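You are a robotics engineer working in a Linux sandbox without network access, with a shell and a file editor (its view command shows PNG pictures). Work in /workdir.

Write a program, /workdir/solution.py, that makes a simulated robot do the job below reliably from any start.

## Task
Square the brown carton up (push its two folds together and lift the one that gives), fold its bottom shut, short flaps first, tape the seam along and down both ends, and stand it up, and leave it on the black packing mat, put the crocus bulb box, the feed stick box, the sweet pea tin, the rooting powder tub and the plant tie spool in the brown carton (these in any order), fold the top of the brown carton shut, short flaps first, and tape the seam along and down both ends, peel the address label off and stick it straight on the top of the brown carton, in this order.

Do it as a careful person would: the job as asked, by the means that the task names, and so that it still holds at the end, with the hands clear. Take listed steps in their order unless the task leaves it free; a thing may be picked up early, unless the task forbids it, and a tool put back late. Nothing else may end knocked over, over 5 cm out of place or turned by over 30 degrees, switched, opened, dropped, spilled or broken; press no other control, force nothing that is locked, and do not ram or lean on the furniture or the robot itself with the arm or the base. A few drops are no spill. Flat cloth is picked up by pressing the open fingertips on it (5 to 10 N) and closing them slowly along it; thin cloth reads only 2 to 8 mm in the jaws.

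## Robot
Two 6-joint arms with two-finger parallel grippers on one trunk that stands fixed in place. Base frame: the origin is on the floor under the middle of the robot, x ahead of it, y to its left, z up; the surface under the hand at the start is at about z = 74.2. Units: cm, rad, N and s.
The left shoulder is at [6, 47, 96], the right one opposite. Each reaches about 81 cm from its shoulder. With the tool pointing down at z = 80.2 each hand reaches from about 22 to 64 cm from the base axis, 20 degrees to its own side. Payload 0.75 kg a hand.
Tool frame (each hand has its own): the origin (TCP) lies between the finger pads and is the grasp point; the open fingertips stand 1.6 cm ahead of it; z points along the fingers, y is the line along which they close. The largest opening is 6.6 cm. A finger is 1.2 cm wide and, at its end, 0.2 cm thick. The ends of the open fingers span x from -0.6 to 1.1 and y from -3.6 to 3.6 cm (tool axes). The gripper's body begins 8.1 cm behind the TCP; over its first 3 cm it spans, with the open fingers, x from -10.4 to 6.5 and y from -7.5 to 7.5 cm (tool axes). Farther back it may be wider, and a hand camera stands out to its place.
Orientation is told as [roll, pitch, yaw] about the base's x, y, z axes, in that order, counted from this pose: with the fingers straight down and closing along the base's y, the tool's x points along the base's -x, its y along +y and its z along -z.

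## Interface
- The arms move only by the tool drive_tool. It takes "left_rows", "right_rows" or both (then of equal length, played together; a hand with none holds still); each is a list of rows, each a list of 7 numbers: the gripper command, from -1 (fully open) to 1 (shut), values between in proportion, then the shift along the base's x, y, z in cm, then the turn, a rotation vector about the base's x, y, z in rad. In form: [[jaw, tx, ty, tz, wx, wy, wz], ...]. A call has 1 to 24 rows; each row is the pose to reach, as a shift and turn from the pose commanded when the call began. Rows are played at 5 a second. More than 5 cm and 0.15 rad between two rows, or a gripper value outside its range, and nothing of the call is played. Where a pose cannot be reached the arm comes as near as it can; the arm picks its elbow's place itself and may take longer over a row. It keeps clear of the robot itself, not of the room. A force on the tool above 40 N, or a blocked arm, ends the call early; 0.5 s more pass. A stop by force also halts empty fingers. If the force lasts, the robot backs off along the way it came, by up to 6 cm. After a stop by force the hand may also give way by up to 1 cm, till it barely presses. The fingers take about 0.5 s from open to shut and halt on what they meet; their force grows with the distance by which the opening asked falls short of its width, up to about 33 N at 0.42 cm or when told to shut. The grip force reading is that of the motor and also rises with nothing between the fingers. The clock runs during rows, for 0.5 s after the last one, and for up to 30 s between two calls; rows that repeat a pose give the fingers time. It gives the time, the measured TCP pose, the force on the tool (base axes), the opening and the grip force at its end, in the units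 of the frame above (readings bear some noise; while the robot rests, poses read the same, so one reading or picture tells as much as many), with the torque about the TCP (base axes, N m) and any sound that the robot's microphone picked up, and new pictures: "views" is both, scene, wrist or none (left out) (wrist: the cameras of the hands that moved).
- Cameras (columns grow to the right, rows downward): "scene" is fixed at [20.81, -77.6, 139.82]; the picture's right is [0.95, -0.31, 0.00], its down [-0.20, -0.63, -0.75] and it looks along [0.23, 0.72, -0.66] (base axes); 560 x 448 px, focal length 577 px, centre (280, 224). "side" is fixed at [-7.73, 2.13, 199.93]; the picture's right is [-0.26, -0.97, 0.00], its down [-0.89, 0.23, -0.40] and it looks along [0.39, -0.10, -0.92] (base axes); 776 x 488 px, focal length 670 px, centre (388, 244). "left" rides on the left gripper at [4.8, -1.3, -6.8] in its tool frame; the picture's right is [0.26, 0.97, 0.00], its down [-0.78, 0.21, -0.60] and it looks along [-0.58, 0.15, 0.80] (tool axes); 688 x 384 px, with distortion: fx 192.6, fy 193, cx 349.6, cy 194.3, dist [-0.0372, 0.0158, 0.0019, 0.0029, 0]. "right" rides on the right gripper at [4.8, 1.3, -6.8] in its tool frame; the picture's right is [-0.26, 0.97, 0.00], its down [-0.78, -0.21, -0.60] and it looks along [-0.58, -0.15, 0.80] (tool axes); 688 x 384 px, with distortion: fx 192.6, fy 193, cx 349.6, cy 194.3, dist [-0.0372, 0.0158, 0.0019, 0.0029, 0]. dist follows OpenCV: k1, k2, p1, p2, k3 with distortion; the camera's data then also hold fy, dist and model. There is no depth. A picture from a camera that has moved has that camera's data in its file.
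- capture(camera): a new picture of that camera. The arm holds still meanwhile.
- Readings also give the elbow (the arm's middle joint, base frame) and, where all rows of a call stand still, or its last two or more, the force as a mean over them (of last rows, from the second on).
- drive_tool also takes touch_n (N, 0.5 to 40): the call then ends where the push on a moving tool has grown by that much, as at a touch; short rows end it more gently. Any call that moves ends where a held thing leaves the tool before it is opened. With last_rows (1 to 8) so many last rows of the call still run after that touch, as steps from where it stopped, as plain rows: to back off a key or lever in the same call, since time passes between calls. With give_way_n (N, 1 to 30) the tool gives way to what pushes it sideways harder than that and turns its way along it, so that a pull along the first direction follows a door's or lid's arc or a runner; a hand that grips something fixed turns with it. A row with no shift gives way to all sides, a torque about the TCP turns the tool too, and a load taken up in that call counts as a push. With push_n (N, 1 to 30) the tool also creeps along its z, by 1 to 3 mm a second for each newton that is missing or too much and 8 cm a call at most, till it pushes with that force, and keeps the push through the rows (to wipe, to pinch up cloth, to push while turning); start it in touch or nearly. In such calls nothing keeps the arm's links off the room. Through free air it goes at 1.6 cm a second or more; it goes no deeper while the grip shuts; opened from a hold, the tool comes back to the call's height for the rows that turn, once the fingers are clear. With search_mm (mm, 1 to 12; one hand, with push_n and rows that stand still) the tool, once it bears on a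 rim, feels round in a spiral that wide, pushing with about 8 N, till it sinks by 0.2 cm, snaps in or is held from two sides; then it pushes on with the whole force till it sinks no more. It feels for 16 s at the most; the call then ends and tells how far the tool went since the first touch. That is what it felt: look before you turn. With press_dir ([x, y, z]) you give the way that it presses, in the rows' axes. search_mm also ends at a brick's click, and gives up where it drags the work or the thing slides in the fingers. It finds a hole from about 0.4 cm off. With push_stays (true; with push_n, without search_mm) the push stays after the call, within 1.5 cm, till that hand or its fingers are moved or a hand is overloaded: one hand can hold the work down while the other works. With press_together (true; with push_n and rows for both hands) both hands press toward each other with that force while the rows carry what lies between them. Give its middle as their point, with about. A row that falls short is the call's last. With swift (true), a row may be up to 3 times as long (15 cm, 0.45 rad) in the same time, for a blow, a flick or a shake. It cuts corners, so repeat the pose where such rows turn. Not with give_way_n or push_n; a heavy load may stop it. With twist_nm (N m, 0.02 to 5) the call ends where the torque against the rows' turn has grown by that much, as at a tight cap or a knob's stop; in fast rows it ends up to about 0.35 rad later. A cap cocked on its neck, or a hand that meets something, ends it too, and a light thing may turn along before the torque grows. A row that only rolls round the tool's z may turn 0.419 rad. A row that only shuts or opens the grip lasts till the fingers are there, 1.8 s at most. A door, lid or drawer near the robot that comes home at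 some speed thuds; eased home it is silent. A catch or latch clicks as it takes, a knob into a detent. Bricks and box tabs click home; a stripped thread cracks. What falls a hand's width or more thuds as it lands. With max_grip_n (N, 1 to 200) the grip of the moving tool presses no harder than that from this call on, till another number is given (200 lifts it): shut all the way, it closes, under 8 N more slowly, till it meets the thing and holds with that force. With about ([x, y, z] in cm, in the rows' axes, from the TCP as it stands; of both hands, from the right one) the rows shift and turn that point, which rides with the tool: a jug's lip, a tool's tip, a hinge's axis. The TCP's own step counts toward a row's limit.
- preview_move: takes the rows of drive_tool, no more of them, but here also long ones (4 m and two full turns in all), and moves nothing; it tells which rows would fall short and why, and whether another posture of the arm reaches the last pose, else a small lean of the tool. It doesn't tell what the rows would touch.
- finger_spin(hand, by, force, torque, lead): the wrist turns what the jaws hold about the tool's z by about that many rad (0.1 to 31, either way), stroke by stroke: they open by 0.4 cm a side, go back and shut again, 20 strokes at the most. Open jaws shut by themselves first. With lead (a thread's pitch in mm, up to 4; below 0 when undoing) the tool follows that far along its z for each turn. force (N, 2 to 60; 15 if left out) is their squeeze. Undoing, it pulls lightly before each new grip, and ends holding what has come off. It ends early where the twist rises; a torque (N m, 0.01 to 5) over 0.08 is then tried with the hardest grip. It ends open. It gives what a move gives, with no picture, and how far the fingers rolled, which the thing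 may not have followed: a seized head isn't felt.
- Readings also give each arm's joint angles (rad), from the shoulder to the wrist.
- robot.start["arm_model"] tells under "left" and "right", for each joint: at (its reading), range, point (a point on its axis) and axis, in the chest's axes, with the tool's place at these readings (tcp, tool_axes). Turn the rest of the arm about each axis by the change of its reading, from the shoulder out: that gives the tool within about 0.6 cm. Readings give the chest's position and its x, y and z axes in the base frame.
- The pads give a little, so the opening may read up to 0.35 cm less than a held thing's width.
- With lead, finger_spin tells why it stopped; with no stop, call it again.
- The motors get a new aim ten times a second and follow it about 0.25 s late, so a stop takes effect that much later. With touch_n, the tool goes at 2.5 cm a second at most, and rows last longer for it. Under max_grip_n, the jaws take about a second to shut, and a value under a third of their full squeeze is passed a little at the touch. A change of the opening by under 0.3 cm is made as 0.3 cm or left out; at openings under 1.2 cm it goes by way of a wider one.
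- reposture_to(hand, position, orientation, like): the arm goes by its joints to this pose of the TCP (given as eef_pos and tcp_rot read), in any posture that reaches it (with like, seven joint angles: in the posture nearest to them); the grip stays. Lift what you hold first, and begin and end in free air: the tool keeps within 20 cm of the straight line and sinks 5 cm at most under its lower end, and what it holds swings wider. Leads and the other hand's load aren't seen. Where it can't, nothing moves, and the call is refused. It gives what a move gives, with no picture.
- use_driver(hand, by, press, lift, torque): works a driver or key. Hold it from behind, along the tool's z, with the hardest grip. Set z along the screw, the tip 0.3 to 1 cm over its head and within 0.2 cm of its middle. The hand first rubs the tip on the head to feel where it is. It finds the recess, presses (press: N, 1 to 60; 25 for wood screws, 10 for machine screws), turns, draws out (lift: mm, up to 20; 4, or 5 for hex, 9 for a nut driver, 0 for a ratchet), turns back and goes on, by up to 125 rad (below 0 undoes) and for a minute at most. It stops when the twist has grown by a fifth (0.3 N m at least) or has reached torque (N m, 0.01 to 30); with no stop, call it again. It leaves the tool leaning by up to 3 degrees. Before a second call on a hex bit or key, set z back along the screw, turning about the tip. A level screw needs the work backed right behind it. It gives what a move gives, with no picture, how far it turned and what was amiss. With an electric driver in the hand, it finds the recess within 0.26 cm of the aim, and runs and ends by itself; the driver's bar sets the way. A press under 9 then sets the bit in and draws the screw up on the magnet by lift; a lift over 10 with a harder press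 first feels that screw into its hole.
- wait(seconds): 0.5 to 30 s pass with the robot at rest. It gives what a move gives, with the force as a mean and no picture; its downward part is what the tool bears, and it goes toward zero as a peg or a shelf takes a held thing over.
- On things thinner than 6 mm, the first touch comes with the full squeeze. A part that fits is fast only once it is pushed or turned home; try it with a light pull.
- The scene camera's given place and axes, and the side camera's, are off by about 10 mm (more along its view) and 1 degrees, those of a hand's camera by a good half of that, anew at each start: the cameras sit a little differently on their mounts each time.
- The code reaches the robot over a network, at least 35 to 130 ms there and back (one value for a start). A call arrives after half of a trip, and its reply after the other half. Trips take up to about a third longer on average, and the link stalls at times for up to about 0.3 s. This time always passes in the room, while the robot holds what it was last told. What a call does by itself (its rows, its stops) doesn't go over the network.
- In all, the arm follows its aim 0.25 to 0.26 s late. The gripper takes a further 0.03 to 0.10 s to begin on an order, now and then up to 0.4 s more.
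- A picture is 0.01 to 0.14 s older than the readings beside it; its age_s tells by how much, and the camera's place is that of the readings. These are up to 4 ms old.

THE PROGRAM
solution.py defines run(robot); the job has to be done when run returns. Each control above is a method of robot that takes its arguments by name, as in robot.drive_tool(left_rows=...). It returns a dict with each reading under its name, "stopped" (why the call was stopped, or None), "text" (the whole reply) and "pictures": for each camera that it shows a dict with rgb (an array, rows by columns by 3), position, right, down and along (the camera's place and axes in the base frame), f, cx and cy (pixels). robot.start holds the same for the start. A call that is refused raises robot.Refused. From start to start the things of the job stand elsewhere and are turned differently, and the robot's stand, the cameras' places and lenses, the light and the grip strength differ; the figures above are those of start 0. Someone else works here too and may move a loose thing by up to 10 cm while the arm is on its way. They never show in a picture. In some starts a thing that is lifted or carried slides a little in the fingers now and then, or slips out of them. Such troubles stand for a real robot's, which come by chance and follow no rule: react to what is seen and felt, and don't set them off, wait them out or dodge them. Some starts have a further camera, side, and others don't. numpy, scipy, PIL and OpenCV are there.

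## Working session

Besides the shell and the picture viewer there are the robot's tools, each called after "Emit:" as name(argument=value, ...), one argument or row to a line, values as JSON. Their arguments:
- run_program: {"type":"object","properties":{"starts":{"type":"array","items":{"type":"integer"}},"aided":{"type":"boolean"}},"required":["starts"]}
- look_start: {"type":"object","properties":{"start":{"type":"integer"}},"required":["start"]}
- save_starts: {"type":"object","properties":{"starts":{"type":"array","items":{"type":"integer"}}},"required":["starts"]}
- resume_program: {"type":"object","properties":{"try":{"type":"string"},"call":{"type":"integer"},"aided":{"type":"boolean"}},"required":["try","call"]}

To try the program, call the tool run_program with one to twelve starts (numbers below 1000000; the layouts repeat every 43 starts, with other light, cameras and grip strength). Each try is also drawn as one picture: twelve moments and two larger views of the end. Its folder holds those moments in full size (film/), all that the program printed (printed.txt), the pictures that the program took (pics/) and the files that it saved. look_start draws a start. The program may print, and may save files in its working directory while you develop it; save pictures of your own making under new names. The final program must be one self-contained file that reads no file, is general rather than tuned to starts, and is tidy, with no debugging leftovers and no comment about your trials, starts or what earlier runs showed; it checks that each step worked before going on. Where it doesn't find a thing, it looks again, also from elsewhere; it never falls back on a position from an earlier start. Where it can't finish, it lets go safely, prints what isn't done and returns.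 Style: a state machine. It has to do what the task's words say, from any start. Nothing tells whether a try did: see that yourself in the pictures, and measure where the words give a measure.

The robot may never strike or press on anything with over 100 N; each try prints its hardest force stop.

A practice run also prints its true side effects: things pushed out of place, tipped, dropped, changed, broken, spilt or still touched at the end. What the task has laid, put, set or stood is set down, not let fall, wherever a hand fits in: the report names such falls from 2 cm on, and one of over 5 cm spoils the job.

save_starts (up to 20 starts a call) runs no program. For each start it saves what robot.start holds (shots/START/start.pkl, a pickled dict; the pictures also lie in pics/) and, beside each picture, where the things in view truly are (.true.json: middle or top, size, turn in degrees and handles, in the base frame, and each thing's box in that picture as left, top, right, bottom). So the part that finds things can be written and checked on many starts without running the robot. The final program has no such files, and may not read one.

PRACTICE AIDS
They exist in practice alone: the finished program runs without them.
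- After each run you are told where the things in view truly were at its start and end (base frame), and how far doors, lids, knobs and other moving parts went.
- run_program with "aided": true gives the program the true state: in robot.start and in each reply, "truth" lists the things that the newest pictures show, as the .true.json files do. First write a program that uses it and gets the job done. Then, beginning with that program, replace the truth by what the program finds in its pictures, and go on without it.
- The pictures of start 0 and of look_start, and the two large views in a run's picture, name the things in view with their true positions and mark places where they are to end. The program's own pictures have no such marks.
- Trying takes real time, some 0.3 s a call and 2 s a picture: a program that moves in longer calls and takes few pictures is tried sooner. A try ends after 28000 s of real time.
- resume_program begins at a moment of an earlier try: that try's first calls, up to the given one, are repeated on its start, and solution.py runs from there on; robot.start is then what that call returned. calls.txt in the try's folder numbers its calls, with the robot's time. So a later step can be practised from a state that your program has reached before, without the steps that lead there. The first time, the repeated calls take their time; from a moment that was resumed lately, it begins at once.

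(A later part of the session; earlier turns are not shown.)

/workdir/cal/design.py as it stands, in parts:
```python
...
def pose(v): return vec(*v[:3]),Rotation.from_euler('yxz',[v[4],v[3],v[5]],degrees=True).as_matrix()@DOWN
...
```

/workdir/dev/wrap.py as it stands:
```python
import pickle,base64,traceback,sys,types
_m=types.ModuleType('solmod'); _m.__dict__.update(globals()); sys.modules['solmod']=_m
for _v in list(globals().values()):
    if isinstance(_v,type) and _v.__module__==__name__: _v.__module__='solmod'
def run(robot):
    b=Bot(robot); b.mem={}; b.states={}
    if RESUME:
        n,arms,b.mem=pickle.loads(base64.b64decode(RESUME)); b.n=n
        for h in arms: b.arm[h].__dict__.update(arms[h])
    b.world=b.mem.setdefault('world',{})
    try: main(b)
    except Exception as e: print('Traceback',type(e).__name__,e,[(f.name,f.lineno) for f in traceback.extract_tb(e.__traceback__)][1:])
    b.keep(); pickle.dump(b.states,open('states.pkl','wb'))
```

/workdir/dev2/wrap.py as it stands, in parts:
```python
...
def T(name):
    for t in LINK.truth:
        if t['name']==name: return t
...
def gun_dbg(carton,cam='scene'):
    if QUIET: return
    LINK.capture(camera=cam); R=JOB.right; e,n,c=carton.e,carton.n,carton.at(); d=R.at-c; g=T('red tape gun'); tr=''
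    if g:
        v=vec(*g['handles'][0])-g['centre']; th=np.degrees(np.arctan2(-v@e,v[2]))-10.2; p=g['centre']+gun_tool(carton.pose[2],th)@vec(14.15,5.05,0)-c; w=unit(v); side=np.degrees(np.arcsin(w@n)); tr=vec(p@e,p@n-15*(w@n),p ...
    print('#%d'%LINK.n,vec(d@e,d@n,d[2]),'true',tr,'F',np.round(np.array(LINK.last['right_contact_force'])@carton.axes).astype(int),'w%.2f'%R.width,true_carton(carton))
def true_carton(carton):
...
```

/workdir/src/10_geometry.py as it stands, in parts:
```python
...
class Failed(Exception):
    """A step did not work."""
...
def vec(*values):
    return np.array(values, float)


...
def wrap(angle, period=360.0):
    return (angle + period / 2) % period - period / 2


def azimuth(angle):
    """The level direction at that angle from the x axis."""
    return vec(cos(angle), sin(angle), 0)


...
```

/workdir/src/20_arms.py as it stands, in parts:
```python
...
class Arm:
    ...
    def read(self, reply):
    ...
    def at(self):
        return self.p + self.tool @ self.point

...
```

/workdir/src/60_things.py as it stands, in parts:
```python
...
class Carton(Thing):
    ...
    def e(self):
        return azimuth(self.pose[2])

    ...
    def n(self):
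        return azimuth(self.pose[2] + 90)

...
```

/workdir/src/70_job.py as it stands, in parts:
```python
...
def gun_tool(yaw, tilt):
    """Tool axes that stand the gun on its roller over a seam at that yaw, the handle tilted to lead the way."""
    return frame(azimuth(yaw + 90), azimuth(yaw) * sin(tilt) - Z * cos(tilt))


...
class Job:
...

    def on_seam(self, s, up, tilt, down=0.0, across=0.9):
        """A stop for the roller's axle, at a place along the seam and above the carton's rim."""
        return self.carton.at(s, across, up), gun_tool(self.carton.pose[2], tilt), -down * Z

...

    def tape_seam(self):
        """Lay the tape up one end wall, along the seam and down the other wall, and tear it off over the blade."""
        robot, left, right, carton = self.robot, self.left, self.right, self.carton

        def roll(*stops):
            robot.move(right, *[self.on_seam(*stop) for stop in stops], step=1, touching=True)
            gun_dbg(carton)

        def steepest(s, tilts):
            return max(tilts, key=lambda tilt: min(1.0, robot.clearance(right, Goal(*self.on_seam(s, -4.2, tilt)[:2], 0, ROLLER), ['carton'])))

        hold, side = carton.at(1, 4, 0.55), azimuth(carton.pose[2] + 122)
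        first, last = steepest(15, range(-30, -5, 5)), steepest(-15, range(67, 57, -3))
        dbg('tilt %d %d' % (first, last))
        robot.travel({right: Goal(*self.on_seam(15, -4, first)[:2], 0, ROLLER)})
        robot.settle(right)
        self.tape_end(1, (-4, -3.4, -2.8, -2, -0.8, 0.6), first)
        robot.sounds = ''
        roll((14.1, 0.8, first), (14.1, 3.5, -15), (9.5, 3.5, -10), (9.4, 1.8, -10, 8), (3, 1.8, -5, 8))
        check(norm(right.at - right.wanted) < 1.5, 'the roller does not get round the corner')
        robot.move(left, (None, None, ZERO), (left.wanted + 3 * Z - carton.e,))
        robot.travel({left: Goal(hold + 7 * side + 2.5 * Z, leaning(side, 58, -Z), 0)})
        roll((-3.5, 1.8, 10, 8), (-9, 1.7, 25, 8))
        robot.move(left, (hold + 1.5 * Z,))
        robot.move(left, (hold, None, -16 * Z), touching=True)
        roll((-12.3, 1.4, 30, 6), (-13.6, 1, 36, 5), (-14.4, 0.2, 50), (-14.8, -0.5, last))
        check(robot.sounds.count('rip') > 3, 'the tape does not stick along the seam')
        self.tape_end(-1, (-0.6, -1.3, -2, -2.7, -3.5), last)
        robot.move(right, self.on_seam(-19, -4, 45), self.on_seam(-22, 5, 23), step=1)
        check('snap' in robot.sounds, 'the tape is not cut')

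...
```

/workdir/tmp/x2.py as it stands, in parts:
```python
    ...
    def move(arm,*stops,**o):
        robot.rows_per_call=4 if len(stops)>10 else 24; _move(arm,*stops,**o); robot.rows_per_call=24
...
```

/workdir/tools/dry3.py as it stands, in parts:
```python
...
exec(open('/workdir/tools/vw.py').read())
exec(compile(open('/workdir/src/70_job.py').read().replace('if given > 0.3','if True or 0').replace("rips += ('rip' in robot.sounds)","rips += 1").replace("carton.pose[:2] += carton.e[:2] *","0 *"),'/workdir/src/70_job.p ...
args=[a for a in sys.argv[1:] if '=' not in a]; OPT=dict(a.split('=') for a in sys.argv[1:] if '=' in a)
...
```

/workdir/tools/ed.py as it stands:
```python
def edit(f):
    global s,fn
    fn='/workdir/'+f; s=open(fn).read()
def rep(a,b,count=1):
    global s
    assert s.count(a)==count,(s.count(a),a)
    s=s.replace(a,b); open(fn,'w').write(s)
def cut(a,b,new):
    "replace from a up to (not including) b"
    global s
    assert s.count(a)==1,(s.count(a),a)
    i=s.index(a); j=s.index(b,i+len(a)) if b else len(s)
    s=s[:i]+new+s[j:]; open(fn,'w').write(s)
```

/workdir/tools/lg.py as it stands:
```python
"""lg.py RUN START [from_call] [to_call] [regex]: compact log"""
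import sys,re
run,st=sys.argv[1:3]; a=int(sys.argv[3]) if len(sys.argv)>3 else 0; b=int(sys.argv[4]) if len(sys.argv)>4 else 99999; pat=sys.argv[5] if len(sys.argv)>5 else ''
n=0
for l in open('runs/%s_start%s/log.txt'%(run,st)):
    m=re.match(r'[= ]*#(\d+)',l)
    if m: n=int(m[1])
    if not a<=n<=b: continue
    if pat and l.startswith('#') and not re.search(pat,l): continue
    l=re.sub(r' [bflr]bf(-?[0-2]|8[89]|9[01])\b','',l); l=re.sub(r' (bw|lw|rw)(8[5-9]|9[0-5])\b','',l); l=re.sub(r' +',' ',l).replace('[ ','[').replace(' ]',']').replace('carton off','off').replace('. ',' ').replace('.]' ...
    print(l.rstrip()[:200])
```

```bash
cd /workdir; for r in 145 146 147 148; do for d in runs/${r}_*; do echo $d; s=${d##*start}; python3 tools/lg.py $r $s | tail -32 | cut -c1-150; done; done | tail -90
```

```text
#134 tilt -30 67 l[-0.2 0.2 0.2] F[0 1 17] w6.6 r[0 -0.2 -0.6] F[0 0 -8] w2.1 _[44.6 -5 86.8] y137 t90 lbf94 rbf93
#139 [12 0.1 -4.8] true [12.1 0.6 -5.5 -28.9 -1.2 134 93] F [6 7 -9] w2.06 off [-0.4 0 3.1]
 #140 MOVED brown carton by [-0.7 0.7 0 3 0] in seal>tape_seam>tape_end
#141 [11.7 -0.1 -4.3] true [11.6 0.4 -4.9 -29.7 -1.2 135 93] F [7 7 -8] w2.06 off [-0.7 0.3 5.1]
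#143 [11.4 -0.3 -3.7] true [11.3 0.3 -4.3 -29.3 -1.7 134 93] F [7 6 -8] w2.06 off [-1 0.6 7.1]
 #144 MOVED brown carton by [-0.4 1.1 0 3 0] in seal>tape_seam>tape_end
#145 [11 -0.6 -3] true [11.1 0.1 -3.7 -28.5 -1.7 134 93] F [8 7 -7] w2.06 off [-1.3 0.9 8.1]
#147 [11 -0.6 -1.6] true [11.2 0 -2.4 -28.5 -1.7 133 94] F [8 6 -7] w2.06 off [-1.3 0.8 8.1]
#149 [10.9 -0.7 -0.2] true [11.1 0 -1 -27.9 -2.1 132 94] F [9 7 -6] w2.06 off [-1.3 0.8 8.1]
#151 [10.6 -1 -4.8] true [10.9 -0.4 -5.6 -28.1 -2.1 132 94] F [9 5 -7] w2.06 off [-1.6 0.9 8.1]
#153 [10.4 -1.1 -4.1] true [10.6 -0.3 -4.9 -28.5 -2.5 132 94] F [8 6 -8] w2.06 off [-1.8 0.8 8.1]
#155 [10.2 -1.1 -3.4] true [10.4 -0.4 -4.3 -27.9 -2.1 132 94] F [8 5 -8] w2.06 off [-2.1 0.8 8.1]
 #156 MOVED brown carton by [-0.8 0.7 0 0 0] in seal>tape_seam>tape_end
#157 [10 -1.1 -2.7] true [10.1 -0.4 -3.5 -28.7 -2.1 132 94] F [6 6 -8] w2.06 off [-2.4 0.8 8.1]
#159 [9.9 -1.1 -1.5] true [9.9 -0.4 -2.3 -28.9 -2.1 132 94] F [8 6 -7] w2.06 off [-2.5 0.8 8.1]
#161 [9.8 -1 -0.1] true [10 -0.1 -1 -28.3 -2.5 132 94] F [7 7 -6] w2.06 off [-2.5 0.8 8.1]
#163 [9.6 -1 -4.8] true [9.7 -0.2 -5.5 -28.5 -2.5 132 94] F [8 6 -8] w2.06 off [-2.7 0.8 8.1]
#165 [9.5 -1.1 -4] true [9.6 -0.4 -4.8 -28.9 -2.1 132 94] F [7 5 -8] w2.06 off [-2.8 0.8 8.1]
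#167 [9.4 -1.1 -3.4] true [9.5 -0.2 -4.2 -29.3 -2.5 132 94] F [6 6 -7] w2.06 off [-2.9 0.7 8.1]
#169 [9.3 -1 -2.6] true [9.4 0 -3.4 -29.3 -2.5 132 94] F [7 6 -8] w2.06 off [-3 0.8 8.1]
#171 [9.3 -1 -1.6] true [9.5 0 -2.5 -28.9 -2.1 132 94] F [5 6 -7] w2.06 off [-3 0.8 8.1]
#173 [9.4 -0.9 -0] true [9.5 0 -1 -28.9 -2.1 132 94] F [6 6 -7] w2.06 off [-3 0.8 8.1]
FAILED the tape does not stick to an end wall
end #180 t290 real 72
runs/147_start48
#169 see carton [36.8 -12 -46.6 -0.5 90 90 142.4 90] q1.6 moved 0.1 off [0.3 -0.2 1.6]_[42.3 -6.9 86.8] y135 t90 lbf95 rbf97
#173 see tape gun [62.7 -44.7 2.6] q1.7 moved 0.3 None
#177 gun l[-0.4 0.3 0.3] F[0 0 18] w6.6 r[0.2 -0.1 0] F[-7 1 1] w2.1 _[42.3 -6.9 86.8] y135 t90 lbf95 rbf97
#180 up l[-0.4 0.2 0.3] F[-1 0 18] w6.6 r[-0.5 0 -0.8] F[0 0 -9] w2.1 _[42.3 -6.9 86.8] y135 t90 lbf95 rbf97
#180 tilt -30 67 l[-0.4 0.2 0.3] F[-1 0 18] w6.6 r[-0.5 0 -0.8] F[0 0 -9] w2.1 _[42.3 -6.9 86.8] y135 t90 lbf95 rbf97
 #184 heard rip
#185 [12.1 0.1 -4.4] true [12.7 0.3 -5 -29.5 -1.2 133 93] F [7 6 -8] w2.10 off [0.1 -0.1 1.6]
 #186 MOVED brown carton by [-0.5 0.9 0 0 0] in seal>tape_seam>tape_end
#187 [11.8 0 -4.2] true [12.3 0.2 -4.7 -28.9 -0.8 134 93] F [7 7 -8] w2.10 off [-0.2 0 1.6]
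#189 [11.6 -0.1 -3.6] true [12.1 0.2 -4.2 -29.3 -1.2 133 93] F [7 7 -8] w2.10 off [-0.5 0 1.6]
 #190 heard rip
#191 [11.3 -0.1 -2.8] true [12 0.4 -3.4 -28.9 -1.6 133 93] F [7 6 -8] w2.10 off [-0.6 0.2 2.6]
#193 [11.1 -0.3 -1.5] true [11.7 -0.2 -2.2 -28.9 -0.8 133 93] F [7 6 -8] w2.10 off [-0.8 0.2 2.6]
 #194 MOVED brown carton by [-0.6 0.9 0 1 0] in seal>tape_seam>tape_end
#195 [10.9 -0.3 0] true [11.5 -0.1 -0.5 -28.9 -0.8 134 93] F [7 6 -7] w2.10 off [-1.1 0.2 2.6]
#197 [10.8 -0.5 -4.6] true [11.4 -0.1 -5.3 -29.3 -1.2 133 93] F [7 6 -9] w2.10 off [-1.2 0.3 2.6]
#199 [10.7 -0.6 -4.1] true [11.2 -0.3 -4.7 -29.3 -1.2 133 93] F [7 6 -8] w2.10 off [-1.3 0.3 2.6]
#201 [10.5 -0.9 -3.4] true [11.1 -0.7 -4.1 -28.7 -0.8 133 93] F [7 6 -6] w2.10 off [-1.5 0.4 2.6]
#203 [10.3 -0.9 -2.5] true [10.9 -0.5 -3.2 -28.9 -1.6 132 93] F [7 6 -8] w2.10 off [-1.6 0.3 3.6]
 #204 MOVED brown carton by [-0.6 0.7 0 1 0] in seal>tape_seam>tape_end
#205 [10 -1 -1.3] true [10.8 -0.7 -2.2 -28.3 -1.2 132 93] F [8 6 -8] w2.10 off [-1.9 0.3 3.6]
#207 [9.8 -0.9 0.2] true [10.6 -0.4 -0.5 -28.5 -1.2 133 93] F [8 6 -7] w2.10 off [-2 0.3 3.6]
#209 [9.7 -1 -4.5] true [10.3 -0.6 -5.1 -29.3 -1.2 133 93] F [6 6 -8] w2.10 off [-2.2 0.3 3.6]
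#211 [9.9 -1 -4] true [10.2 -0.2 -4.8 -29.4 -3.7 127 95] F [8 6 -7] w1.93 off [-2.4 0.3 3.6]
#213 [9.8 -1.2 -3.4] true [9.9 -0.4 -4 -30.4 -3.7 127 95] F [7 5 -9] w1.93 off [-2.5 0.3 3.6]
#215 [9.6 -0.9 -2.6] true [9.9 0.1 -3.3 -30 -4.2 127 95] F [7 6 -8] w1.93 off [-2.7 0.3 3.6]
#217 [9.6 -1 -1.4] true [9.7 -0.1 -2.1 -30.2 -3.7 128 95] F [6 5 -7] w1.93 off [-2.7 0.4 3.6]
 #218 MOVED brown carton by [-0.6 0.7 0 0 0] in seal>tape_seam>tape_end
#219 [9.5 -1 0.2] true [9.7 0 -0.5 -30.2 -3.7 128 95] F [7 8 -6] w1.93 off [-2.8 0.3 3.6]
FAILED the tape does not stick to an end wall
 #223 heard snap
end #226 t365 real 79
runs/148_start54
#116 held l[0 0.3 0.4] F[-2 6 18] w6.6 r[0 -0.1 -0.4] F[4 5 0] w6.5 _[42 -6.7 86.8] y138 t90 lbf93 rbf95
#120 see carton [37.2 -11.5 -42.5 1.3 90 90 155.2 90] q1.6 moved 0.3 off [0.4 -0.9 0.5]_[42 -6.7 86.8] y138 t90 lbf93 rbf95
#124 see tape gun [61.2 -42.6 1.1] q1.7 moved 0.2 None
#128 gun l[-0.1 0.2 0.4] F[-1 3 18] w6.6 r[0 0.1 -0.1] F[-4 -1 5] w2.1 _[42 -6.7 86.8] y138 t90 lbf93 rbf95
#131 up l[-0.1 0.1 0.4] F[-1 2 19] w6.6 r[-0.1 -0.1 -0.9] F[0 0 -8] w2.1 _[42 -6.7 86.8] y138 t90 lbf93 rbf95
#131 tilt -30 67 l[-0.1 0.1 0.4] F[-1 2 19] w6.6 r[-0.1 -0.1 -0.9] F[0 0 -8] w2.1 _[42 -6.7 86.8] y138 t90 lbf93 rbf95
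 #134 heard rip
#135 [12.4 0.1 -4.2] true [12.5 0.2 -4.8 -28.4 -1.6 136 94] F [8 6 -8] w2.06 off [0.1 -0.7 0.5]
#137 [12.1 0 -3.8] true [12.2 0.3 -4.3 -29.2 -1.7 137 93] F [8 5 -8] w2.06 off [-0.1 -0.6 1.5]
 #138 MOVED brown carton by [-0.3 1 0 2 0] in seal>tape_seam>tape_end
#139 [11.8 0.1 -3.1] true [12 0.3 -3.7 -28.4 -1.6 137 93] F [8 6 -8] w2.06 off [-0.3 -0.4 2.5]
 #140 heard rip
#141 [11.5 0.1 -2.3] true [11.7 0.4 -2.9 -29.2 -1.7 137 93] F [8 6 -8] w2.06 off [-0.6 -0.3 2.5]
#143 [11.2 -0.2 -1.5] true [11.5 0.1 -2.1 -28.4 -1.6 137 93] F [8 6 -8] w2.06 off [-0.8 -0.2 3.5]
 #144 MOVED brown carton by [-0.6 0.9 0 1 0] in seal>tape_seam>tape_end
#145 [10.9 -0.2 -0] true [11.2 0 -0.8 -28.8 -1.2 137 93] F [8 7 -6] w2.06 off [-1.3 -0.2 3.5]
 #146 heard snap
#147 [10.8 -0.2 -4.7] true [11.1 0.1 -5.5 -28.8 -1.2 137 93] F [7 6 -8] w2.06 off [-1.3 -0.1 3.5]
#149 [10.7 -0.6 -4.1] true [11 -0.1 -4.8 -28.8 -2.1 136 93] F [8 6 -8] w2.06 off [-1.3 -0.1 4.5]
#151 [10.5 -0.5 -3.4] true [10.8 -0.1 -4.2 -28.8 -2.1 137 93] F [7 5 -9] w2.06 off [-1.5 -0.1 4.5]
#153 [10.3 -0.8 -2.8] true [10.5 -0.8 -3.5 -28.8 -1.2 136 93] F [7 6 -7] w2.06 off [-1.8 -0.1 4.5]
#155 [10.1 -1 -1.3] true [10.4 -0.8 -2 -28.4 -1.6 136 94] F [8 6 -7] w2.06 off [-2 0 4.5]
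 #156 MOVED brown carton by [-0.6 0.8 0 1 0] in seal>tape_seam>tape_end
#157 [10 -1.1 -0.3] true [10.2 -0.8 -1 -29 -1.6 137 93] F [8 5 -7] w2.06 off [-2.1 0 4.5]
#159 [9.9 -1.1 -4.8] true [10 -0.8 -5.4 -29.2 -1.7 136 94] F [6 6 -8] w2.06 off [-2.2 0 4.5]
#161 [9.7 -0.8 -4.1] true [10 -0.4 -4.8 -29.2 -1.7 136 94] F [6 5 -8] w2.06 off [-2.4 0 4.5]
#163 [9.6 -0.9 -3.4] true [9.8 -0.6 -4.1 -29.2 -1.7 136 94] F [7 7 -7] w2.06 off [-2.4 0.1 5.5]
#165 [9.6 -1 -2.3] true [9.9 -0.8 -3.1 -28.8 -1.2 136 94] F [6 7 -8] w2.06 off [-2.5 0.1 5.5]
#167 [9.5 -1 -1.4] true [9.9 -0.6 -2.1 -28.4 -1.6 136 94] F [6 6 -7] w2.06 off [-2.6 0.1 5.5]
#169 [9.4 -1.1 0.1] true [9.7 -0.6 -0.6 -28.8 -2.1 136 94] F [5 7 -8] w2.06 off [-2.7 0.1 5.5]
FAILED the tape does not stick to an end wall
end #176 t290 real 81
```

```bash
cd /workdir; cat > tmp/e.py <<'EOF'
exec(open('tools/ed.py').read()); edit('src/70_job.py')
cut('    def on_seam(self', '    def tape_seam(self', '''    def on_seam(self, s, up, tilt, down=0.0):
        """A stop for the roller's axle, at a place along the seam and above the carton's rim."""
        return self.carton.at(s, 1.1, up), gun_tool(self.carton.pose[2], tilt), -down * Z

    def touch_end(self, end, up, tilt):
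        """Creep up to an end wall till the tape is heard to catch or the gun is held back; tell whether it caught."""
        robot, right, carton = self.robot, self.right, self.carton
        robot.move(right, *[self.on_seam(end * s, up, tilt) for s in (15, 14.2)], step=0.5, touching=True)
        robot.sounds, lags = '', []
        for s in np.arange(13.9, 10.4, -0.25):
            robot.move(right, self.on_seam(end * s, up, tilt), touching=True)
            lags.append(end * (right.at - right.wanted) @ carton.e)
            if 'rip' in robot.sounds or lags[-1] > min(lags) + 0.6:
                break
        print('#lags', s, np.round(np.array(lags) * 10).astype(int))
        gun_dbg(carton)
        carton.pose[:2] += carton.e[:2] * end * (s - 12.2 + (0 if 'rip' in robot.sounds else 0.2))
        return 'rip' in robot.sounds

    def tape_end(self, end, top_down, tilt):
        """Roll the tape onto an end wall, lightly, for a hard push shoves the carton and twists the gun in the fingers."""
        robot, carton = self.robot, self.carton
        for aside in (0, 1.2, -2.4, 1.2):
            carton.pose[:2] += aside * carton.n[:2]
            if self.touch_end(end, top_down[0], tilt):
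                robot.sounds = ''
                robot.move(self.right, *[self.on_seam(end * 12, up, tilt) for up in top_down], step=0.25, touching=True)
                gun_dbg(carton)
                if 'rip' in robot.sounds:
                    return
        raise Failed('the tape does not stick to an end wall')

''')
rep("self.tape_end(1, (-4, -3.4, -2.8, -2, -0.8, 0.6), first)","self.tape_end(1, (-3.8, 0.6), first)")
rep("self.tape_end(-1, (-0.6, -1.3, -2, -2.7, -3.5), last)","self.tape_end(-1, (-0.6, -3.7), last)")
edit('dev2/wrap.py')
rep("""    print('#%d'%LINK.n,vec(d@e,d@n,d[2]),'true',tr,""","""        if T('brown carton'):
            t=T('brown carton'); ee=azimuth(t['yaw']); cc=vec(*t['centre'])-7.67*np.cross(Z,ee)*(1 if carton.rim<90 else -1); ee=ee*np.sign(ee@e); k=c+tr[0]*e+tr[1]*n-cc; tr=vec(k@ee,k@np.cross(Z,ee),*tr[2:5])
    print('#%d'%LINK.n,vec(d@e,d@n,d[2]),'rel',tr,""")
EOF
cat tools/ed.py; python3 tmp/e.py; ./mk -r 144 seal FIRST=x_seal tmp/look.py
```

```text
def edit(f):
    global s,fn
    fn='/workdir/'+f; s=open(fn).read()
def rep(a,b,count=1):
    global s
    assert s.count(a)==count,(s.count(a),a)
    s=s.replace(a,b); open(fn,'w').write(s)
def cut(a,b,new):
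    "replace from a up to (not including) b"
    global s
    assert s.count(a)==1,(s.count(a),a)
    i=s.index(a); j=s.index(b,i+len(a)) if b else len(s)
    s=s[:i]+new+s[j:]; open(fn,'w').write(s)
144_start119 130; 144_start43 185; 144_start44 110; 144_start46 197; 144_start48 157; 144_start50 173; 144_start52 109; 144_start53 129; 144_start54 108; 144_start56 113; 144_start58 124; 144_start90 161; 
```

Emit:
resume_program(
  try="144_start44",
  call=110,
  aided=true,
)

```text
start 44: the program ran to its end; ended at 298 s after 77 calls; force stops 0; side effects: sw gun is still touched; picture: runs/149_start44/film.png
truly, at the start (base frame, cm): brown carton middle [43.5, -4.5, 74.4], turned -90.0 degrees; black packing mat top [43.5, -12.0, 74.2], turned 90.0 degrees; crocus bulb box middle [33.4, 26.6, 76.0], turned -2.0 degrees; brown carton inside top [39.0, -4.5, 82.0], turned -90.0 degrees; feed stick box middle [45.0, 17.5, 75.2], turned -87.0 degrees; sweet pea tin middle [54.8, 19.4, 75.1], turned -78.0 degrees; rooting powder tub middle [63.9, 13.9, 76.0], turned 16.0 degrees; plant tie spool middle [47.3, 27.4, 76.0], turned 109.0 degrees; address label middle [66.5, -22.0, 81.5], turned -90.0 degrees; brown carton back bottom flap middle [34.6, -19.5, 75.3], turned to 0.0 degrees (shut 90.0, open 0.0); brown carton front bottom flap middle [34.6, -4.5, 74.4], turned to 0.0 degrees (shut 90.0, open 0.0); brown carton back wall middle [43.5, -19.5, 75.3], turned to 178.0 degrees (shut 90.0, open 0.0); brown carton left bottom flap middle [35.0, -1.0, 75.0], turned to 0.0 degrees (shut 90.0, open 0.0); brown carton left wall middle [43.5, -1.0, 75.0], turned to 2.0 degrees (shut 90.0, open 0.0); brown carton back top flap middle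 [52.4, -19.5, 75.3], turned to 0.0 degrees (shut 90.0, open 0.0); brown carton front top flap middle [52.4, -4.5, 74.4], turned to 0.0 degrees (shut 90.0, open 0.0)
truly, at the end (base frame, cm): brown carton middle [44.6, -4.8, 86.8], turned 137.0 degrees; black packing mat top [43.5, -12.0, 74.2], turned 90.0 degrees; crocus bulb box middle [33.4, 26.6, 76.0], turned -2.0 degrees; brown carton inside top [39.4, -10.5, 91.3], turned 137.0 degrees; feed stick box middle [45.0, 17.5, 75.2], turned -87.0 degrees; sweet pea tin middle [54.8, 19.4, 75.1], turned -78.0 degrees; rooting powder tub middle [63.9, 13.9, 76.0], turned 16.0 degrees; plant tie spool middle [47.3, 27.4, 76.0], turned 109.0 degrees; address label middle [66.5, -22.0, 81.5], turned -90.0 degrees; red tape gun middle [61.2, -30.1, 112.9], turned 114.0 degrees; brown carton right wall middle [31.0, -2.6, 86.8], turned to 87.4 degrees (shut 90.0, open 0.0); brown carton right bottom flap middle [33.7, -5.3, 91.3], turned to 93.9 degrees (shut 90.0, open 0.0); brown carton right top flap middle [31.0, -2.6, 78.4], turned to -0.0 degrees (shut 90.0, open 0.0); brown carton front bottom flap middle [42.6, -7.1, 94.2], turned to 53.3 degrees (shut 90.0, open 0.0); brown carton back bottom flap middle [35.8, -13.4, 94.2], turned to 53.3 degrees (shut 90.0, open 0.0); brown carton back wall middle [33.7, -15.6, 86.8], turned to 92.6 degrees (shut 90.0, open 0.0)
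truly, parts that move: brown carton back bottom flap turns from 90 (shut) to 0 (open) degrees: 0 at the start, -1.4 to 90.4 on the way, 53.3 at the end; brown carton front bottom flap turns from 90 (shut) to 0 (open) degrees: 0 at the start, 0 to 90.4 on the way, 53.3 at the end; brown carton back wall turns from 90 (shut) to 0 (open) degrees: 178 at the start, 92.3 to 178 on the way, 92.6 at the end; brown carton left bottom flap turns from 90 (shut) to 0 (open) degrees: 0 at the start, 0 to 94.8 on the way, 94.7 at the end; brown carton left wall turns from 90 (shut) to 0 (open) degrees: 2 at the start, 2 to 87.7 on the way, 87.5 at the end; brown carton back top flap turns from 90 (shut) to 0 (open) degrees: 0 at the start, 0 to 0 on the way, 0 at the end; brown carton front top flap turns from 90 (shut) to 0 (open) degrees: 0 at the start, 0 to 0.8 on the way, 0.8 at the end; brown carton right bottom flap turns from 90 (shut) to 0 (open) degrees: 94 at the start, 93.9 to 94 on the way, 93.9 at the end
12:01:58 FAILED the tape does not stick to an end wall
 end #187 t298 real 74
```

Emit:
resume_program(
  try="144_start48",
  call=157,
  aided=true,
)

```text
start 48: the program ran to its end; ended at 374 s after 76 calls; force stops 0; side effects: sw gun is still touched; picture: runs/150_start48/film.png
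truly, at the start (base frame, cm): brown carton middle [34.9, -6.2, 74.4], turned -96.0 degrees; black packing mat top [38.5, -12.0, 74.2], turned 90.0 degrees; crocus bulb box middle [30.2, 16.4, 76.0], turned -65.0 degrees; brown carton inside top [30.5, -5.8, 82.0], turned -96.0 degrees; feed stick box middle [44.6, 15.3, 75.3], turned 50.0 degrees; sweet pea tin middle [55.5, -7.7, 75.2], turned -153.0 degrees; rooting powder tub middle [55.2, 12.7, 76.0], turned 79.0 degrees; plant tie spool middle [56.0, 2.3, 76.1], turned -165.0 degrees; address label middle [59.4, -24.1, 81.5], turned -99.0 degrees; brown carton back wall middle [33.4, -21.2, 75.3], turned to 178.0 degrees (shut 90.0, open 0.0); brown carton back bottom flap middle [24.6, -20.3, 75.3], turned to 0.0 degrees (shut 90.0, open 0.0); brown carton left wall middle [35.2, -2.7, 75.0], turned to 2.0 degrees (shut 90.0, open 0.0); brown carton back top flap middle [42.3, -22.0, 75.3], turned to 0.0 degrees (shut 90.0, open 0.0); brown carton left bottom flap middle [26.8, -1.9, 75.0], turned to 0.0 degrees (shut 90.0, open 0.0); brown carton front bottom flap middle [26.0, -5.4, 74.4], turned to 0.0 degrees (shut 90.0, open 0.0); brown carton left top flap middle [43.7, -3.6, 75.0], turned to 0.0 degrees (shut 90.0, open 0.0)
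truly, at the end (base frame, cm): brown carton middle [42.4, -6.4, 86.8], turned 135.0 degrees; black packing mat top [38.5, -12.0, 74.2], turned 90.0 degrees; crocus bulb box middle [36.1, 25.0, 76.0], turned -36.0 degrees; brown carton inside top [36.9, -11.8, 91.3], turned 135.0 degrees; feed stick box middle [44.6, 15.3, 75.3], turned 50.0 degrees; sweet pea tin middle [41.9, 34.3, 75.1], turned -20.0 degrees; rooting powder tub middle [55.2, 12.7, 76.0], turned 79.0 degrees; plant tie spool middle [56.3, 2.2, 76.1], turned -163.0 degrees; address label middle [59.4, -24.1, 81.5], turned -99.0 degrees; red tape gun middle [58.2, -32.8, 112.7], turned 128.0 degrees; brown carton right wall middle [29.0, -3.9, 86.8], turned to 89.7 degrees (shut 90.0, open 0.0); brown carton right bottom flap middle [31.7, -6.6, 91.3], turned to 93.1 degrees (shut 90.0, open 0.0); brown carton front bottom flap middle [40.2, -8.6, 94.2], turned to 53.5 degrees (shut 90.0, open 0.0); brown carton back bottom flap middle [33.6, -15.0, 94.2], turned to 53.5 degrees (shut 90.0, open 0.0); brown carton right top flap middle [29.0, -3.9, 78.4], turned to 0.3 degrees (shut 90.0, open 0.0); brown carton back wall middle [31.5, -17.2, 86.8], turned to 90.3 degrees (shut 90.0, open 0.0)
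truly, parts that move: brown carton back wall turns from 90 (shut) to 0 (open) degrees: 178 at the start, 90 to 178 on the way, 90.3 at the end; brown carton back bottom flap turns from 90 (shut) to 0 (open) degrees: 0 at the start, -1.4 to 90.7 on the way, 53.5 at the end; brown carton left wall turns from 90 (shut) to 0 (open) degrees: 2 at the start, 2 to 90 on the way, 89.9 at the end; brown carton back top flap turns from 90 (shut) to 0 (open) degrees: 0 at the start, 0 to 0 on the way, 0 at the end; brown carton left bottom flap turns from 90 (shut) to 0 (open) degrees: 0 at the start, 0 to 95.4 on the way, 95.4 at the end; brown carton front bottom flap turns from 90 (shut) to 0 (open) degrees: 0 at the start, 0 to 90.7 on the way, 53.5 at the end; brown carton left top flap turns from 90 (shut) to 0 (open) degrees: 0 at the start, 0 to 0 on the way, 0 at the end; brown carton right bottom flap turns from 90 (shut) to 0 (open) degrees: 96 at the start, 93.1 to 96 on the way, 93.1 at the end
12:03:39 FAILED the tape does not stick to an end wall
 end #233 t374 real 76
```

Emit:
resume_program(
  try="144_start54",
  call=108,
  aided=true,
)

```text
start 54: the program ran to its end; ended at 300 s after 77 calls; force stops 0; side effects: sw gun is still touched; picture: runs/151_start54/film.png
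truly, at the start (base frame, cm): brown carton middle [33.7, -2.2, 74.4], turned -74.0 degrees; black packing mat top [38.5, -7.0, 74.2], turned 90.0 degrees; crocus bulb box middle [32.8, 30.0, 76.0], turned 114.0 degrees; brown carton inside top [29.4, -3.4, 82.0], turned -74.0 degrees; feed stick box middle [41.5, 19.4, 75.2], turned 166.0 degrees; sweet pea tin middle [56.0, 31.2, 75.1], turned 73.0 degrees; rooting powder tub middle [57.5, 20.6, 76.0], turned -120.0 degrees; plant tie spool middle [56.3, 9.5, 76.0], turned 111.0 degrees; address label middle [64.1, -21.3, 81.5], turned -87.0 degrees; hanging planter middle [57.0, 41.0, 121.1], turned 90.0 degrees; brown carton back wall middle [37.7, -16.6, 75.3], turned to 178.0 degrees (shut 90.0, open 0.0); brown carton back bottom flap middle [29.1, -19.0, 75.3], turned to 0.0 degrees (shut 90.0, open 0.0); brown carton front bottom flap middle [25.1, -4.6, 74.4], turned to 0.0 degrees (shut 90.0, open 0.0); brown carton left wall middle [32.7, 1.2, 75.0], turned to 2.0 degrees (shut 90.0, open 0.0); brown carton back top flap middle [46.3, -14.2, 75.3], turned to 0.0 degrees (shut 90.0, open 0.0); brown carton left bottom flap middle [24.5, -1.1, 75.0], turned to 0.0 degrees (shut 90.0, open 0.0)
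truly, at the end (base frame, cm): brown carton middle [42.0, -6.5, 86.8], turned 138.0 degrees; crocus bulb box middle [32.8, 30.0, 76.0], turned 114.0 degrees; brown carton inside top [36.8, -12.2, 91.3], turned 138.0 degrees; feed stick box middle [41.5, 19.4, 75.2], turned 166.0 degrees; sweet pea tin middle [56.0, 31.2, 75.1], turned 73.0 degrees; rooting powder tub middle [57.5, 20.6, 76.0], turned -120.0 degrees; plant tie spool middle [56.3, 9.5, 76.0], turned 111.0 degrees; address label middle [64.1, -21.3, 81.5], turned -87.0 degrees; red tape gun middle [59.9, -30.4, 112.9], turned 122.0 degrees; brown carton right wall middle [28.3, -4.5, 86.8], turned to 87.4 degrees (shut 90.0, open 0.0); brown carton right bottom flap middle [31.0, -7.2, 91.2], turned to 95.1 degrees (shut 90.0, open 0.0); brown carton right top flap middle [28.3, -4.5, 78.4], turned to 0.0 degrees (shut 90.0, open 0.0); brown carton front bottom flap middle [39.9, -8.8, 94.2], turned to 53.3 degrees (shut 90.0, open 0.0); brown carton back bottom flap middle [33.2, -15.2, 94.2], turned to 53.3 degrees (shut 90.0, open 0.0); brown carton back wall middle [31.2, -17.5, 86.8], turned to 92.6 degrees (shut 90.0, open 0.0); brown carton left bottom flap middle [42.1, -16.8, 91.3], turned to 93.7 degrees (shut 90.0, open 0.0)
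truly, parts that move: brown carton back wall turns from 90 (shut) to 0 (open) degrees: 178 at the start, 92.5 to 178 on the way, 92.6 at the end; brown carton back bottom flap turns from 90 (shut) to 0 (open) degrees: 0 at the start, -0.9 to 90.5 on the way, 53.3 at the end; brown carton front bottom flap turns from 90 (shut) to 0 (open) degrees: 0 at the start, 0 to 90.4 on the way, 53.3 at the end; brown carton left wall turns from 90 (shut) to 0 (open) degrees: 2 at the start, 2 to 87.5 on the way, 87.5 at the end; brown carton back top flap turns from 90 (shut) to 0 (open) degrees: 0 at the start, 0 to 0 on the way, 0 at the end; brown carton left bottom flap turns from 90 (shut) to 0 (open) degrees: 0 at the start, 0 to 93.7 on the way, 93.7 at the end; brown carton right bottom flap turns from 90 (shut) to 0 (open) degrees: 95.2 at the start, 95.1 to 95.2 on the way, 95.1 at the end; brown carton right wall turns from 90 (shut) to 0 (open) degrees: 87.4 at the start, 87.4 to 87.5 on the way, 87.4 at the end
12:05:19 FAILED the tape does not stick to an end wall
 end #185 t300 real 75
```

```bash
cd /workdir; cat > tools/last.py <<'EOF'
import sys,glob,subprocess
n=int(sys.argv[1]); pat=sys.argv[2] if len(sys.argv)>2 else ''
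runs=sorted(glob.glob('/workdir/runs/*_start*'),key=lambda r:(int(r.split('/')[-1].split('_')[0]),r))
for r in runs[-n:]:
    a,b=r.split('/')[-1].split('_start'); print('--',a,b)
    print(subprocess.run(['python3','tools/lg.py',a,b,'0','99999',pat],capture_output=True,text=True,cwd='/workdir').stdout,end='')
EOF
python3 tools/last.py 3 'rel|lags'
```

```text
-- 149 44
== #110 t198 r0 x_seal
#lags 12.15 [-4 -3 -3 -4 -4 -2 0 2]
#147 [12.4 0.8 -4.8] rel [12.4 2 -5.5 -29.9 -3.1] F [7 6 -8] w2.08 off [-0.1 -0.3 1.6]
#lags 11.9 [-2 -2 -4 -3 -3 -4 -2 1 3]
#158 [12.2 0.9 -5] rel [12.5 3.4 -5.6 -29.4 -3.6] F [8 6 -8] w2.08 off [-0.2 -1.5 1.6]
#lags 11.9 [-3 -4 -3 -3 -3 -3 -1 1 4]
#169 [12.3 1 -4.8] rel [12.4 1 -5.5 -29.7 -3.1] F [6 5 -8] w2.08 off [-0.1 0.9 1.6]
#lags 11.9 [-1 -2 -3 -2 -3 -3 -1 2 5]
#180 [12.4 0.9 -4.8] rel [12.4 2.2 -5.4 -29.4 -3.6] F [8 5 -9] w2.08 off [0 -0.3 1.6]
FAILED the tape does not stick to an end wall
end #187 t298 real 74
-- 150 48
== #157 t273 r0 x_seal
 #160 MOVED brown carton by [-0.8 -0.8 0 0 0] in seal>fold_long_flaps
#lags 11.9 [-3 -3 -2 -2 -3 -3 -1 1 4]
#194 [12.3 1 -4.4] rel [12.6 1.2 -5 -30.1 -1.2] F [7 6 -8] w2.06 off [0.2 -0.2 1.4]
#lags 11.9 [-3 -2 -3 -2 -2 -3 0 2 5]
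#205 [12.4 1 -4.5] rel [12.7 2.6 -5.1 -29.7 -1.6] F [8 5 -8] w2.06 off [0.3 -1.4 1.4]
#lags 11.9 [-2 -2 -2 -2 -2 -1 1 4 6]
#216 [12.5 1.1 -4.3] rel [12.8 0.2 -5 -29.3 -2.1] F [7 5 -8] w2.06 off [0.3 1.1 1.4]
#lags 12.15 [-1 -1 -2 -2 -2 -1 2 4]
#226 [12.6 1 -4.4] rel [12.7 1.4 -5 -29.7 -1.6] F [7 6 -8] w2.06 off [0.4 -0.1 1.4]
FAILED the tape does not stick to an end wall
end #233 t374 real 76
-- 151 54
== #108 t198 r0 x_seal
 #111 MOVED brown carton by [-0.7 -0.6 0 1 0] in seal>fold_long_flaps
#lags 11.65 [0 1 1 1 1 1 2 3 5 8]
#147 [12.4 1 -4.5] rel [12.6 2.7 -5.3 -28.3 -2.7] F [8 5 -8] w2.06 off [0.2 -1 -0.2]
#lags 12.4 [1 -1 -1 -2 -1 2 4]
#156 [12.8 1 -4.5] rel [12.5 3.9 -5.1 -29.6 -2.3] F [7 5 -7] w2.06 off [0.6 -2.2 -0.2]
#lags 11.65 [-1 -1 -2 -1 -1 -1 -1 1 4 7]
#168 [12.3 0.9 -4.5] rel [12.5 1.3 -5.3 -28.8 -2.3] F [7 5 -9] w2.06 off [0.2 0.2 -0.2]
#lags 12.15 [-1 0 0 -1 0 1 3 6]
#178 [12.7 0.8 -4.6] rel [12.5 2.6 -5.3 -29.2 -2.7] F [8 5 -7] w2.06 off [0.5 -1 -0.2]
FAILED the tape does not stick to an end wall
end #185 t300 real 75
```

```bash
cd /workdir; cat > tmp/e.py <<'EOF'
exec(open('tools/ed.py').read()); edit('src/70_job.py')
cut('    def touch_end(self', '    def tape_seam(self', '''    def touch_end(self, end, up, tilt):
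        """Creep up to an end wall till the gun is held back, and take the wall's place from that."""
        robot, right, carton = self.robot, self.right, self.carton
        robot.move(right, *[self.on_seam(end * s, up, tilt) for s in (15, 14.2)], step=0.5, touching=True)
        lags = []
        for s in np.arange(13.9, 10.4, -0.25):
            robot.move(right, self.on_seam(end * s, up, tilt), touching=True)
            lags.append(end * (right.at - right.wanted) @ carton.e)
            if lags[-1] > np.median(lags) + 0.4:
                break
        print('#lags', s, np.round(np.array(lags) * 10).astype(int))
        gun_dbg(carton)
        carton.pose[:2] += carton.e[:2] * end * (s + lags[-1] - np.median(lags) - 12.5)

    def tape_end(self, end, heights, tilt):
        """Roll the tape onto an end wall, lightly, for a hard push shoves the carton and twists the gun in the fingers."""
        robot, carton = self.robot, self.carton
        for aside in (0, -1.2, 2.4):
            carton.pose[:2] += aside * carton.n[:2]
            self.touch_end(end, heights[0], tilt)
            robot.sounds = ''
            for up in np.linspace(*heights, 5):
                robot.move(self.right, self.on_seam(end * 11.8, up, tilt), step=0.2, touching=True)
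                gun_dbg(carton)
            if 'rip' in robot.sounds:
                return
        raise Failed('the tape does not stick to an end wall')

''')
rep("self.tape_end(1, (-3.8, 0.6), first)","self.tape_end(1, (-3.2, 0.6), first)")
EOF
python3 tmp/e.py; ./mk -r 144 seal FIRST=x_seal tmp/look.py
```

```text
144_start119 130; 144_start43 185; 144_start44 110; 144_start46 197; 144_start48 157; 144_start50 173; 144_start52 109; 144_start53 129; 144_start54 108; 144_start56 113; 144_start58 124; 144_start90 161; 
```

Emit:
resume_program(
  try="144_start44",
  call=110,
  aided=true,
)

```text
start 44: the program ran to its end; ended at 314 s after 97 calls; force stops 0; side effects: sw gun is still touched; picture: runs/152_start44/film.png
truly, at the start (base frame, cm): brown carton middle [43.5, -4.5, 74.4], turned -90.0 degrees; black packing mat top [43.5, -12.0, 74.2], turned 90.0 degrees; crocus bulb box middle [33.4, 26.6, 76.0], turned -2.0 degrees; brown carton inside top [39.0, -4.5, 82.0], turned -90.0 degrees; feed stick box middle [45.0, 17.5, 75.2], turned -87.0 degrees; sweet pea tin middle [54.8, 19.4, 75.1], turned -78.0 degrees; rooting powder tub middle [63.9, 13.9, 76.0], turned 16.0 degrees; plant tie spool middle [47.3, 27.4, 76.0], turned 109.0 degrees; address label middle [66.5, -22.0, 81.5], turned -90.0 degrees; brown carton back bottom flap middle [34.6, -19.5, 75.3], turned to 0.0 degrees (shut 90.0, open 0.0); brown carton front bottom flap middle [34.6, -4.5, 74.4], turned to 0.0 degrees (shut 90.0, open 0.0); brown carton back wall middle [43.5, -19.5, 75.3], turned to 178.0 degrees (shut 90.0, open 0.0); brown carton left bottom flap middle [35.0, -1.0, 75.0], turned to 0.0 degrees (shut 90.0, open 0.0); brown carton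 left wall middle [43.5, -1.0, 75.0], turned to 2.0 degrees (shut 90.0, open 0.0); brown carton back top flap middle [52.4, -19.5, 75.3], turned to 0.0 degrees (shut 90.0, open 0.0); brown carton front top flap middle [52.4, -4.5, 74.4], turned to 0.0 degrees (shut 90.0, open 0.0)
truly, at the end (base frame, cm): brown carton middle [44.7, -4.7, 86.8], turned 137.0 degrees; black packing mat top [43.5, -12.0, 74.2], turned 90.0 degrees; crocus bulb box middle [33.4, 26.6, 76.0], turned -2.0 degrees; brown carton inside top [39.4, -10.3, 91.3], turned 137.0 degrees; feed stick box middle [45.0, 17.5, 75.2], turned -87.0 degrees; sweet pea tin middle [54.8, 19.4, 75.1], turned -78.0 degrees; rooting powder tub middle [63.9, 13.9, 76.0], turned 16.0 degrees; plant tie spool middle [47.3, 27.4, 76.0], turned 109.0 degrees; address label middle [66.5, -22.0, 81.5], turned -90.0 degrees; red tape gun middle [61.9, -29.0, 113.3], turned 121.0 degrees; brown carton right wall middle [31.0, -2.5, 86.8], turned to 87.7 degrees (shut 90.0, open 0.0); brown carton right bottom flap middle [33.7, -5.2, 91.3], turned to 93.9 degrees (shut 90.0, open 0.0); brown carton front bottom flap middle [42.6, -6.9, 94.2], turned to 53.3 degrees (shut 90.0, open 0.0); brown carton right top flap middle [31.0, -2.4, 78.4], turned to -0.0 degrees (shut 90.0, open 0.0); brown carton back bottom flap middle [35.8, -13.3, 94.2], turned to 53.3 degrees (shut 90.0, open 0.0); brown carton back wall middle [33.8, -15.5, 86.8], turned to 92.3 degrees (shut 90.0, open 0.0)
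truly, parts that move: brown carton back bottom flap turns from 90 (shut) to 0 (open) degrees: 0 at the start, -1.4 to 90.4 on the way, 53.3 at the end; brown carton front bottom flap turns from 90 (shut) to 0 (open) degrees: 0 at the start, 0 to 90.4 on the way, 53.3 at the end; brown carton back wall turns from 90 (shut) to 0 (open) degrees: 178 at the start, 92.3 to 178 on the way, 92.3 at the end; brown carton left bottom flap turns from 90 (shut) to 0 (open) degrees: 0 at the start, 0 to 94.8 on the way, 94.7 at the end; brown carton left wall turns from 90 (shut) to 0 (open) degrees: 2 at the start, 2 to 87.7 on the way, 87.5 at the end; brown carton back top flap turns from 90 (shut) to 0 (open) degrees: 0 at the start, 0 to 0 on the way, 0 at the end; brown carton front top flap turns from 90 (shut) to 0 (open) degrees: 0 at the start, 0 to 0.8 on the way, 0.8 at the end; brown carton right bottom flap turns from 90 (shut) to 0 (open) degrees: 94 at the start, 93.9 to 94 on the way, 93.9 at the end
12:07:36 FAILED the tape does not stick to an end wall
 end #207 t314 real 92
```

Emit:
resume_program(
  try="144_start48",
  call=157,
  aided=true,
)

```text
start 48: the program ran to its end; ended at 333 s after 31 calls; force stops 0; side effects: sw gun is still touched; picture: runs/153_start48/film.png
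truly, at the start (base frame, cm): brown carton middle [34.9, -6.2, 74.4], turned -96.0 degrees; black packing mat top [38.5, -12.0, 74.2], turned 90.0 degrees; crocus bulb box middle [30.2, 16.4, 76.0], turned -65.0 degrees; brown carton inside top [30.5, -5.8, 82.0], turned -96.0 degrees; feed stick box middle [44.6, 15.3, 75.3], turned 50.0 degrees; sweet pea tin middle [55.5, -7.7, 75.2], turned -153.0 degrees; rooting powder tub middle [55.2, 12.7, 76.0], turned 79.0 degrees; plant tie spool middle [56.0, 2.3, 76.1], turned -165.0 degrees; address label middle [59.4, -24.1, 81.5], turned -99.0 degrees; brown carton back wall middle [33.4, -21.2, 75.3], turned to 178.0 degrees (shut 90.0, open 0.0); brown carton back bottom flap middle [24.6, -20.3, 75.3], turned to 0.0 degrees (shut 90.0, open 0.0); brown carton left wall middle [35.2, -2.7, 75.0], turned to 2.0 degrees (shut 90.0, open 0.0); brown carton back top flap middle [42.3, -22.0, 75.3], turned to 0.0 degrees (shut 90.0, open 0.0); brown carton left bottom flap middle [26.8, -1.9, 75.0], turned to 0.0 degrees (shut 90.0, open 0.0); brown carton front bottom flap middle [26.0, -5.4, 74.4], turned to 0.0 degrees (shut 90.0, open 0.0); brown carton left top flap middle [43.7, -3.6, 75.0], turned to 0.0 degrees (shut 90.0, open 0.0)
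truly, at the end (base frame, cm): brown carton middle [42.4, -6.5, 86.8], turned 135.0 degrees; black packing mat top [38.5, -12.0, 74.2], turned 90.0 degrees; crocus bulb box middle [36.1, 25.0, 76.0], turned -36.0 degrees; brown carton inside top [37.0, -11.9, 91.3], turned 135.0 degrees; feed stick box middle [44.6, 15.3, 75.3], turned 50.0 degrees; sweet pea tin middle [41.9, 34.3, 75.1], turned -20.0 degrees; rooting powder tub middle [55.2, 12.7, 76.0], turned 79.0 degrees; plant tie spool middle [56.3, 2.2, 76.1], turned -163.0 degrees; address label middle [59.4, -24.1, 81.5], turned -99.0 degrees; red tape gun middle [55.1, -35.4, 111.3], turned 118.0 degrees; brown carton right wall middle [29.1, -3.9, 86.8], turned to 89.7 degrees (shut 90.0, open 0.0); brown carton right bottom flap middle [31.7, -6.6, 91.3], turned to 93.1 degrees (shut 90.0, open 0.0); brown carton front bottom flap middle [40.2, -8.6, 94.2], turned to 53.5 degrees (shut 90.0, open 0.0); brown carton right top flap middle [29.1, -3.9, 78.4], turned to 0.3 degrees (shut 90.0, open 0.0); brown carton back bottom flap middle [33.7, -15.1, 94.2], turned to 53.5 degrees (shut 90.0, open 0.0); brown carton back wall middle [31.5, -17.3, 86.8], turned to 90.3 degrees (shut 90.0, open 0.0)
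truly, parts that move: brown carton back wall turns from 90 (shut) to 0 (open) degrees: 178 at the start, 90.1 to 178 on the way, 90.3 at the end; brown carton back bottom flap turns from 90 (shut) to 0 (open) degrees: 0 at the start, -1.4 to 90.7 on the way, 53.5 at the end; brown carton left wall turns from 90 (shut) to 0 (open) degrees: 2 at the start, 2 to 89.9 on the way, 89.9 at the end; brown carton back top flap turns from 90 (shut) to 0 (open) degrees: 0 at the start, 0 to 0 on the way, 0 at the end; brown carton left bottom flap turns from 90 (shut) to 0 (open) degrees: 0 at the start, 0 to 95.4 on the way, 95.4 at the end; brown carton front bottom flap turns from 90 (shut) to 0 (open) degrees: 0 at the start, 0 to 90.7 on the way, 53.5 at the end; brown carton left top flap turns from 90 (shut) to 0 (open) degrees: 0 at the start, 0 to 0 on the way, 0 at the end; brown carton right bottom flap turns from 90 (shut) to 0 (open) degrees: 96 at the start, 93.1 to 96 on the way, 93.1 at the end
12:09:37 FAILED the tape gun sits askew in the hand
 end #188 t333 real 41
```

```bash
cd /workdir; python3 tools/last.py 2 'rel|lags'
```

```text
-- 152 44
== #110 t198 r0 x_seal
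#lags 11.4 [-1 -1 0 -1 0 0 0 1 0 3 5]
#150 [11.9 0.8 -4.1] rel [12.4 1.6 -4.9 -28 -2.2] F [8 7 -8] w2.12 off [0 -0.3 1.8]
#152 [12.5 0.8 -4.1] rel [12.3 1.6 -4.8 -28 -2.2] F [7 6 -8] w2.12 off [0.6 -0.3 1.8]
#154 [12.5 0.9 -3] rel [12.3 1.7 -3.8 -28 -2.2] F [3 0 -10] w2.12 off [0.6 -0.3 1.8]
#156 [12.5 0.9 -2.1] rel [12.3 1.7 -2.9 -27.9 -2.2] F [2 1 -10] w2.12 off [0.6 -0.3 1.8]
#158 [12.5 0.9 -1.1] rel [12.3 1.7 -1.9 -27.9 -2.2] F [3 0 -11] w2.12 off [0.6 -0.3 1.8]
#160 [12.5 1 -0.3] rel [12.4 1.5 -1.1 -27.6 -1.8] F [2 1 -9] w2.12 off [0.5 -0.2 1.8]
#lags 12.15 [-1 -1 -1 -1 -1 -1 2 4]
#170 [12.6 0.9 -4] rel [12.4 0.6 -4.7 -28.5 -2.6] F [6 5 -9] w2.12 off [0.5 1 1.8]
#172 [12.4 0.9 -4] rel [12.3 0.5 -4.7 -28.5 -2.6] F [7 6 -8] w2.12 off [0.3 1 1.8]
#174 [12.4 1 -3.1] rel [12.5 0.3 -3.9 -27.5 -1.7] F [2 -1 -10] w2.12 off [0.3 1 1.8]
#176 [12.3 1 -2.2] rel [12.4 0.5 -2.9 -27.9 -2.2] F [2 1 -10] w2.12 off [0.3 1 1.8]
#178 [12.4 1 -1.2] rel [12.3 0.5 -1.9 -28 -2.2] F [1 1 -9] w2.12 off [0.3 1 1.8]
#180 [12.4 1 -0.2] rel [12.4 0.5 -0.9 -27.9 -2.2] F [2 1 -10] w2.12 off [0.3 1 1.8]
#lags 12.15 [-2 -2 -2 -1 -1 -1 0 3]
#190 [12.4 0.8 -4.1] rel [12.6 2.7 -4.9 -28.5 -1.8] F [7 7 -7] w2.10 off [0.3 -1.4 1.8]
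#192 [12.3 0.7 -4.1] rel [12.4 2.8 -4.8 -28.9 -2.2] F [8 7 -8] w2.10 off [0.3 -1.4 1.8]
#194 [12.3 0.8 -3.1] rel [12.7 2.6 -4 -27.5 -1.7] F [2 1 -10] w2.10 off [0.3 -1.4 1.8]
#196 [12.3 0.9 -2.2] rel [12.4 2.7 -2.9 -28.5 -1.8] F [2 0 -10] w2.10 off [0.3 -1.4 1.8]
#198 [12.3 0.9 -1.3] rel [12.5 2.6 -2 -28.1 -1.3] F [1 0 -10] w2.10 off [0.3 -1.4 1.8]
#200 [12.4 1 -0.3] rel [12.5 3 -1.1 -27.9 -2.2] F [2 0 -10] w2.10 off [0.3 -1.4 1.8]
FAILED the tape does not stick to an end wall
end #207 t314 real 92
-- 153 48
== #157 t273 r0 x_seal
 #160 MOVED brown carton by [-0.6 -0.7 0 0 0] in seal>fold_long_flaps
FAILED the tape gun sits askew in the hand
end #188 t333 real 41
```

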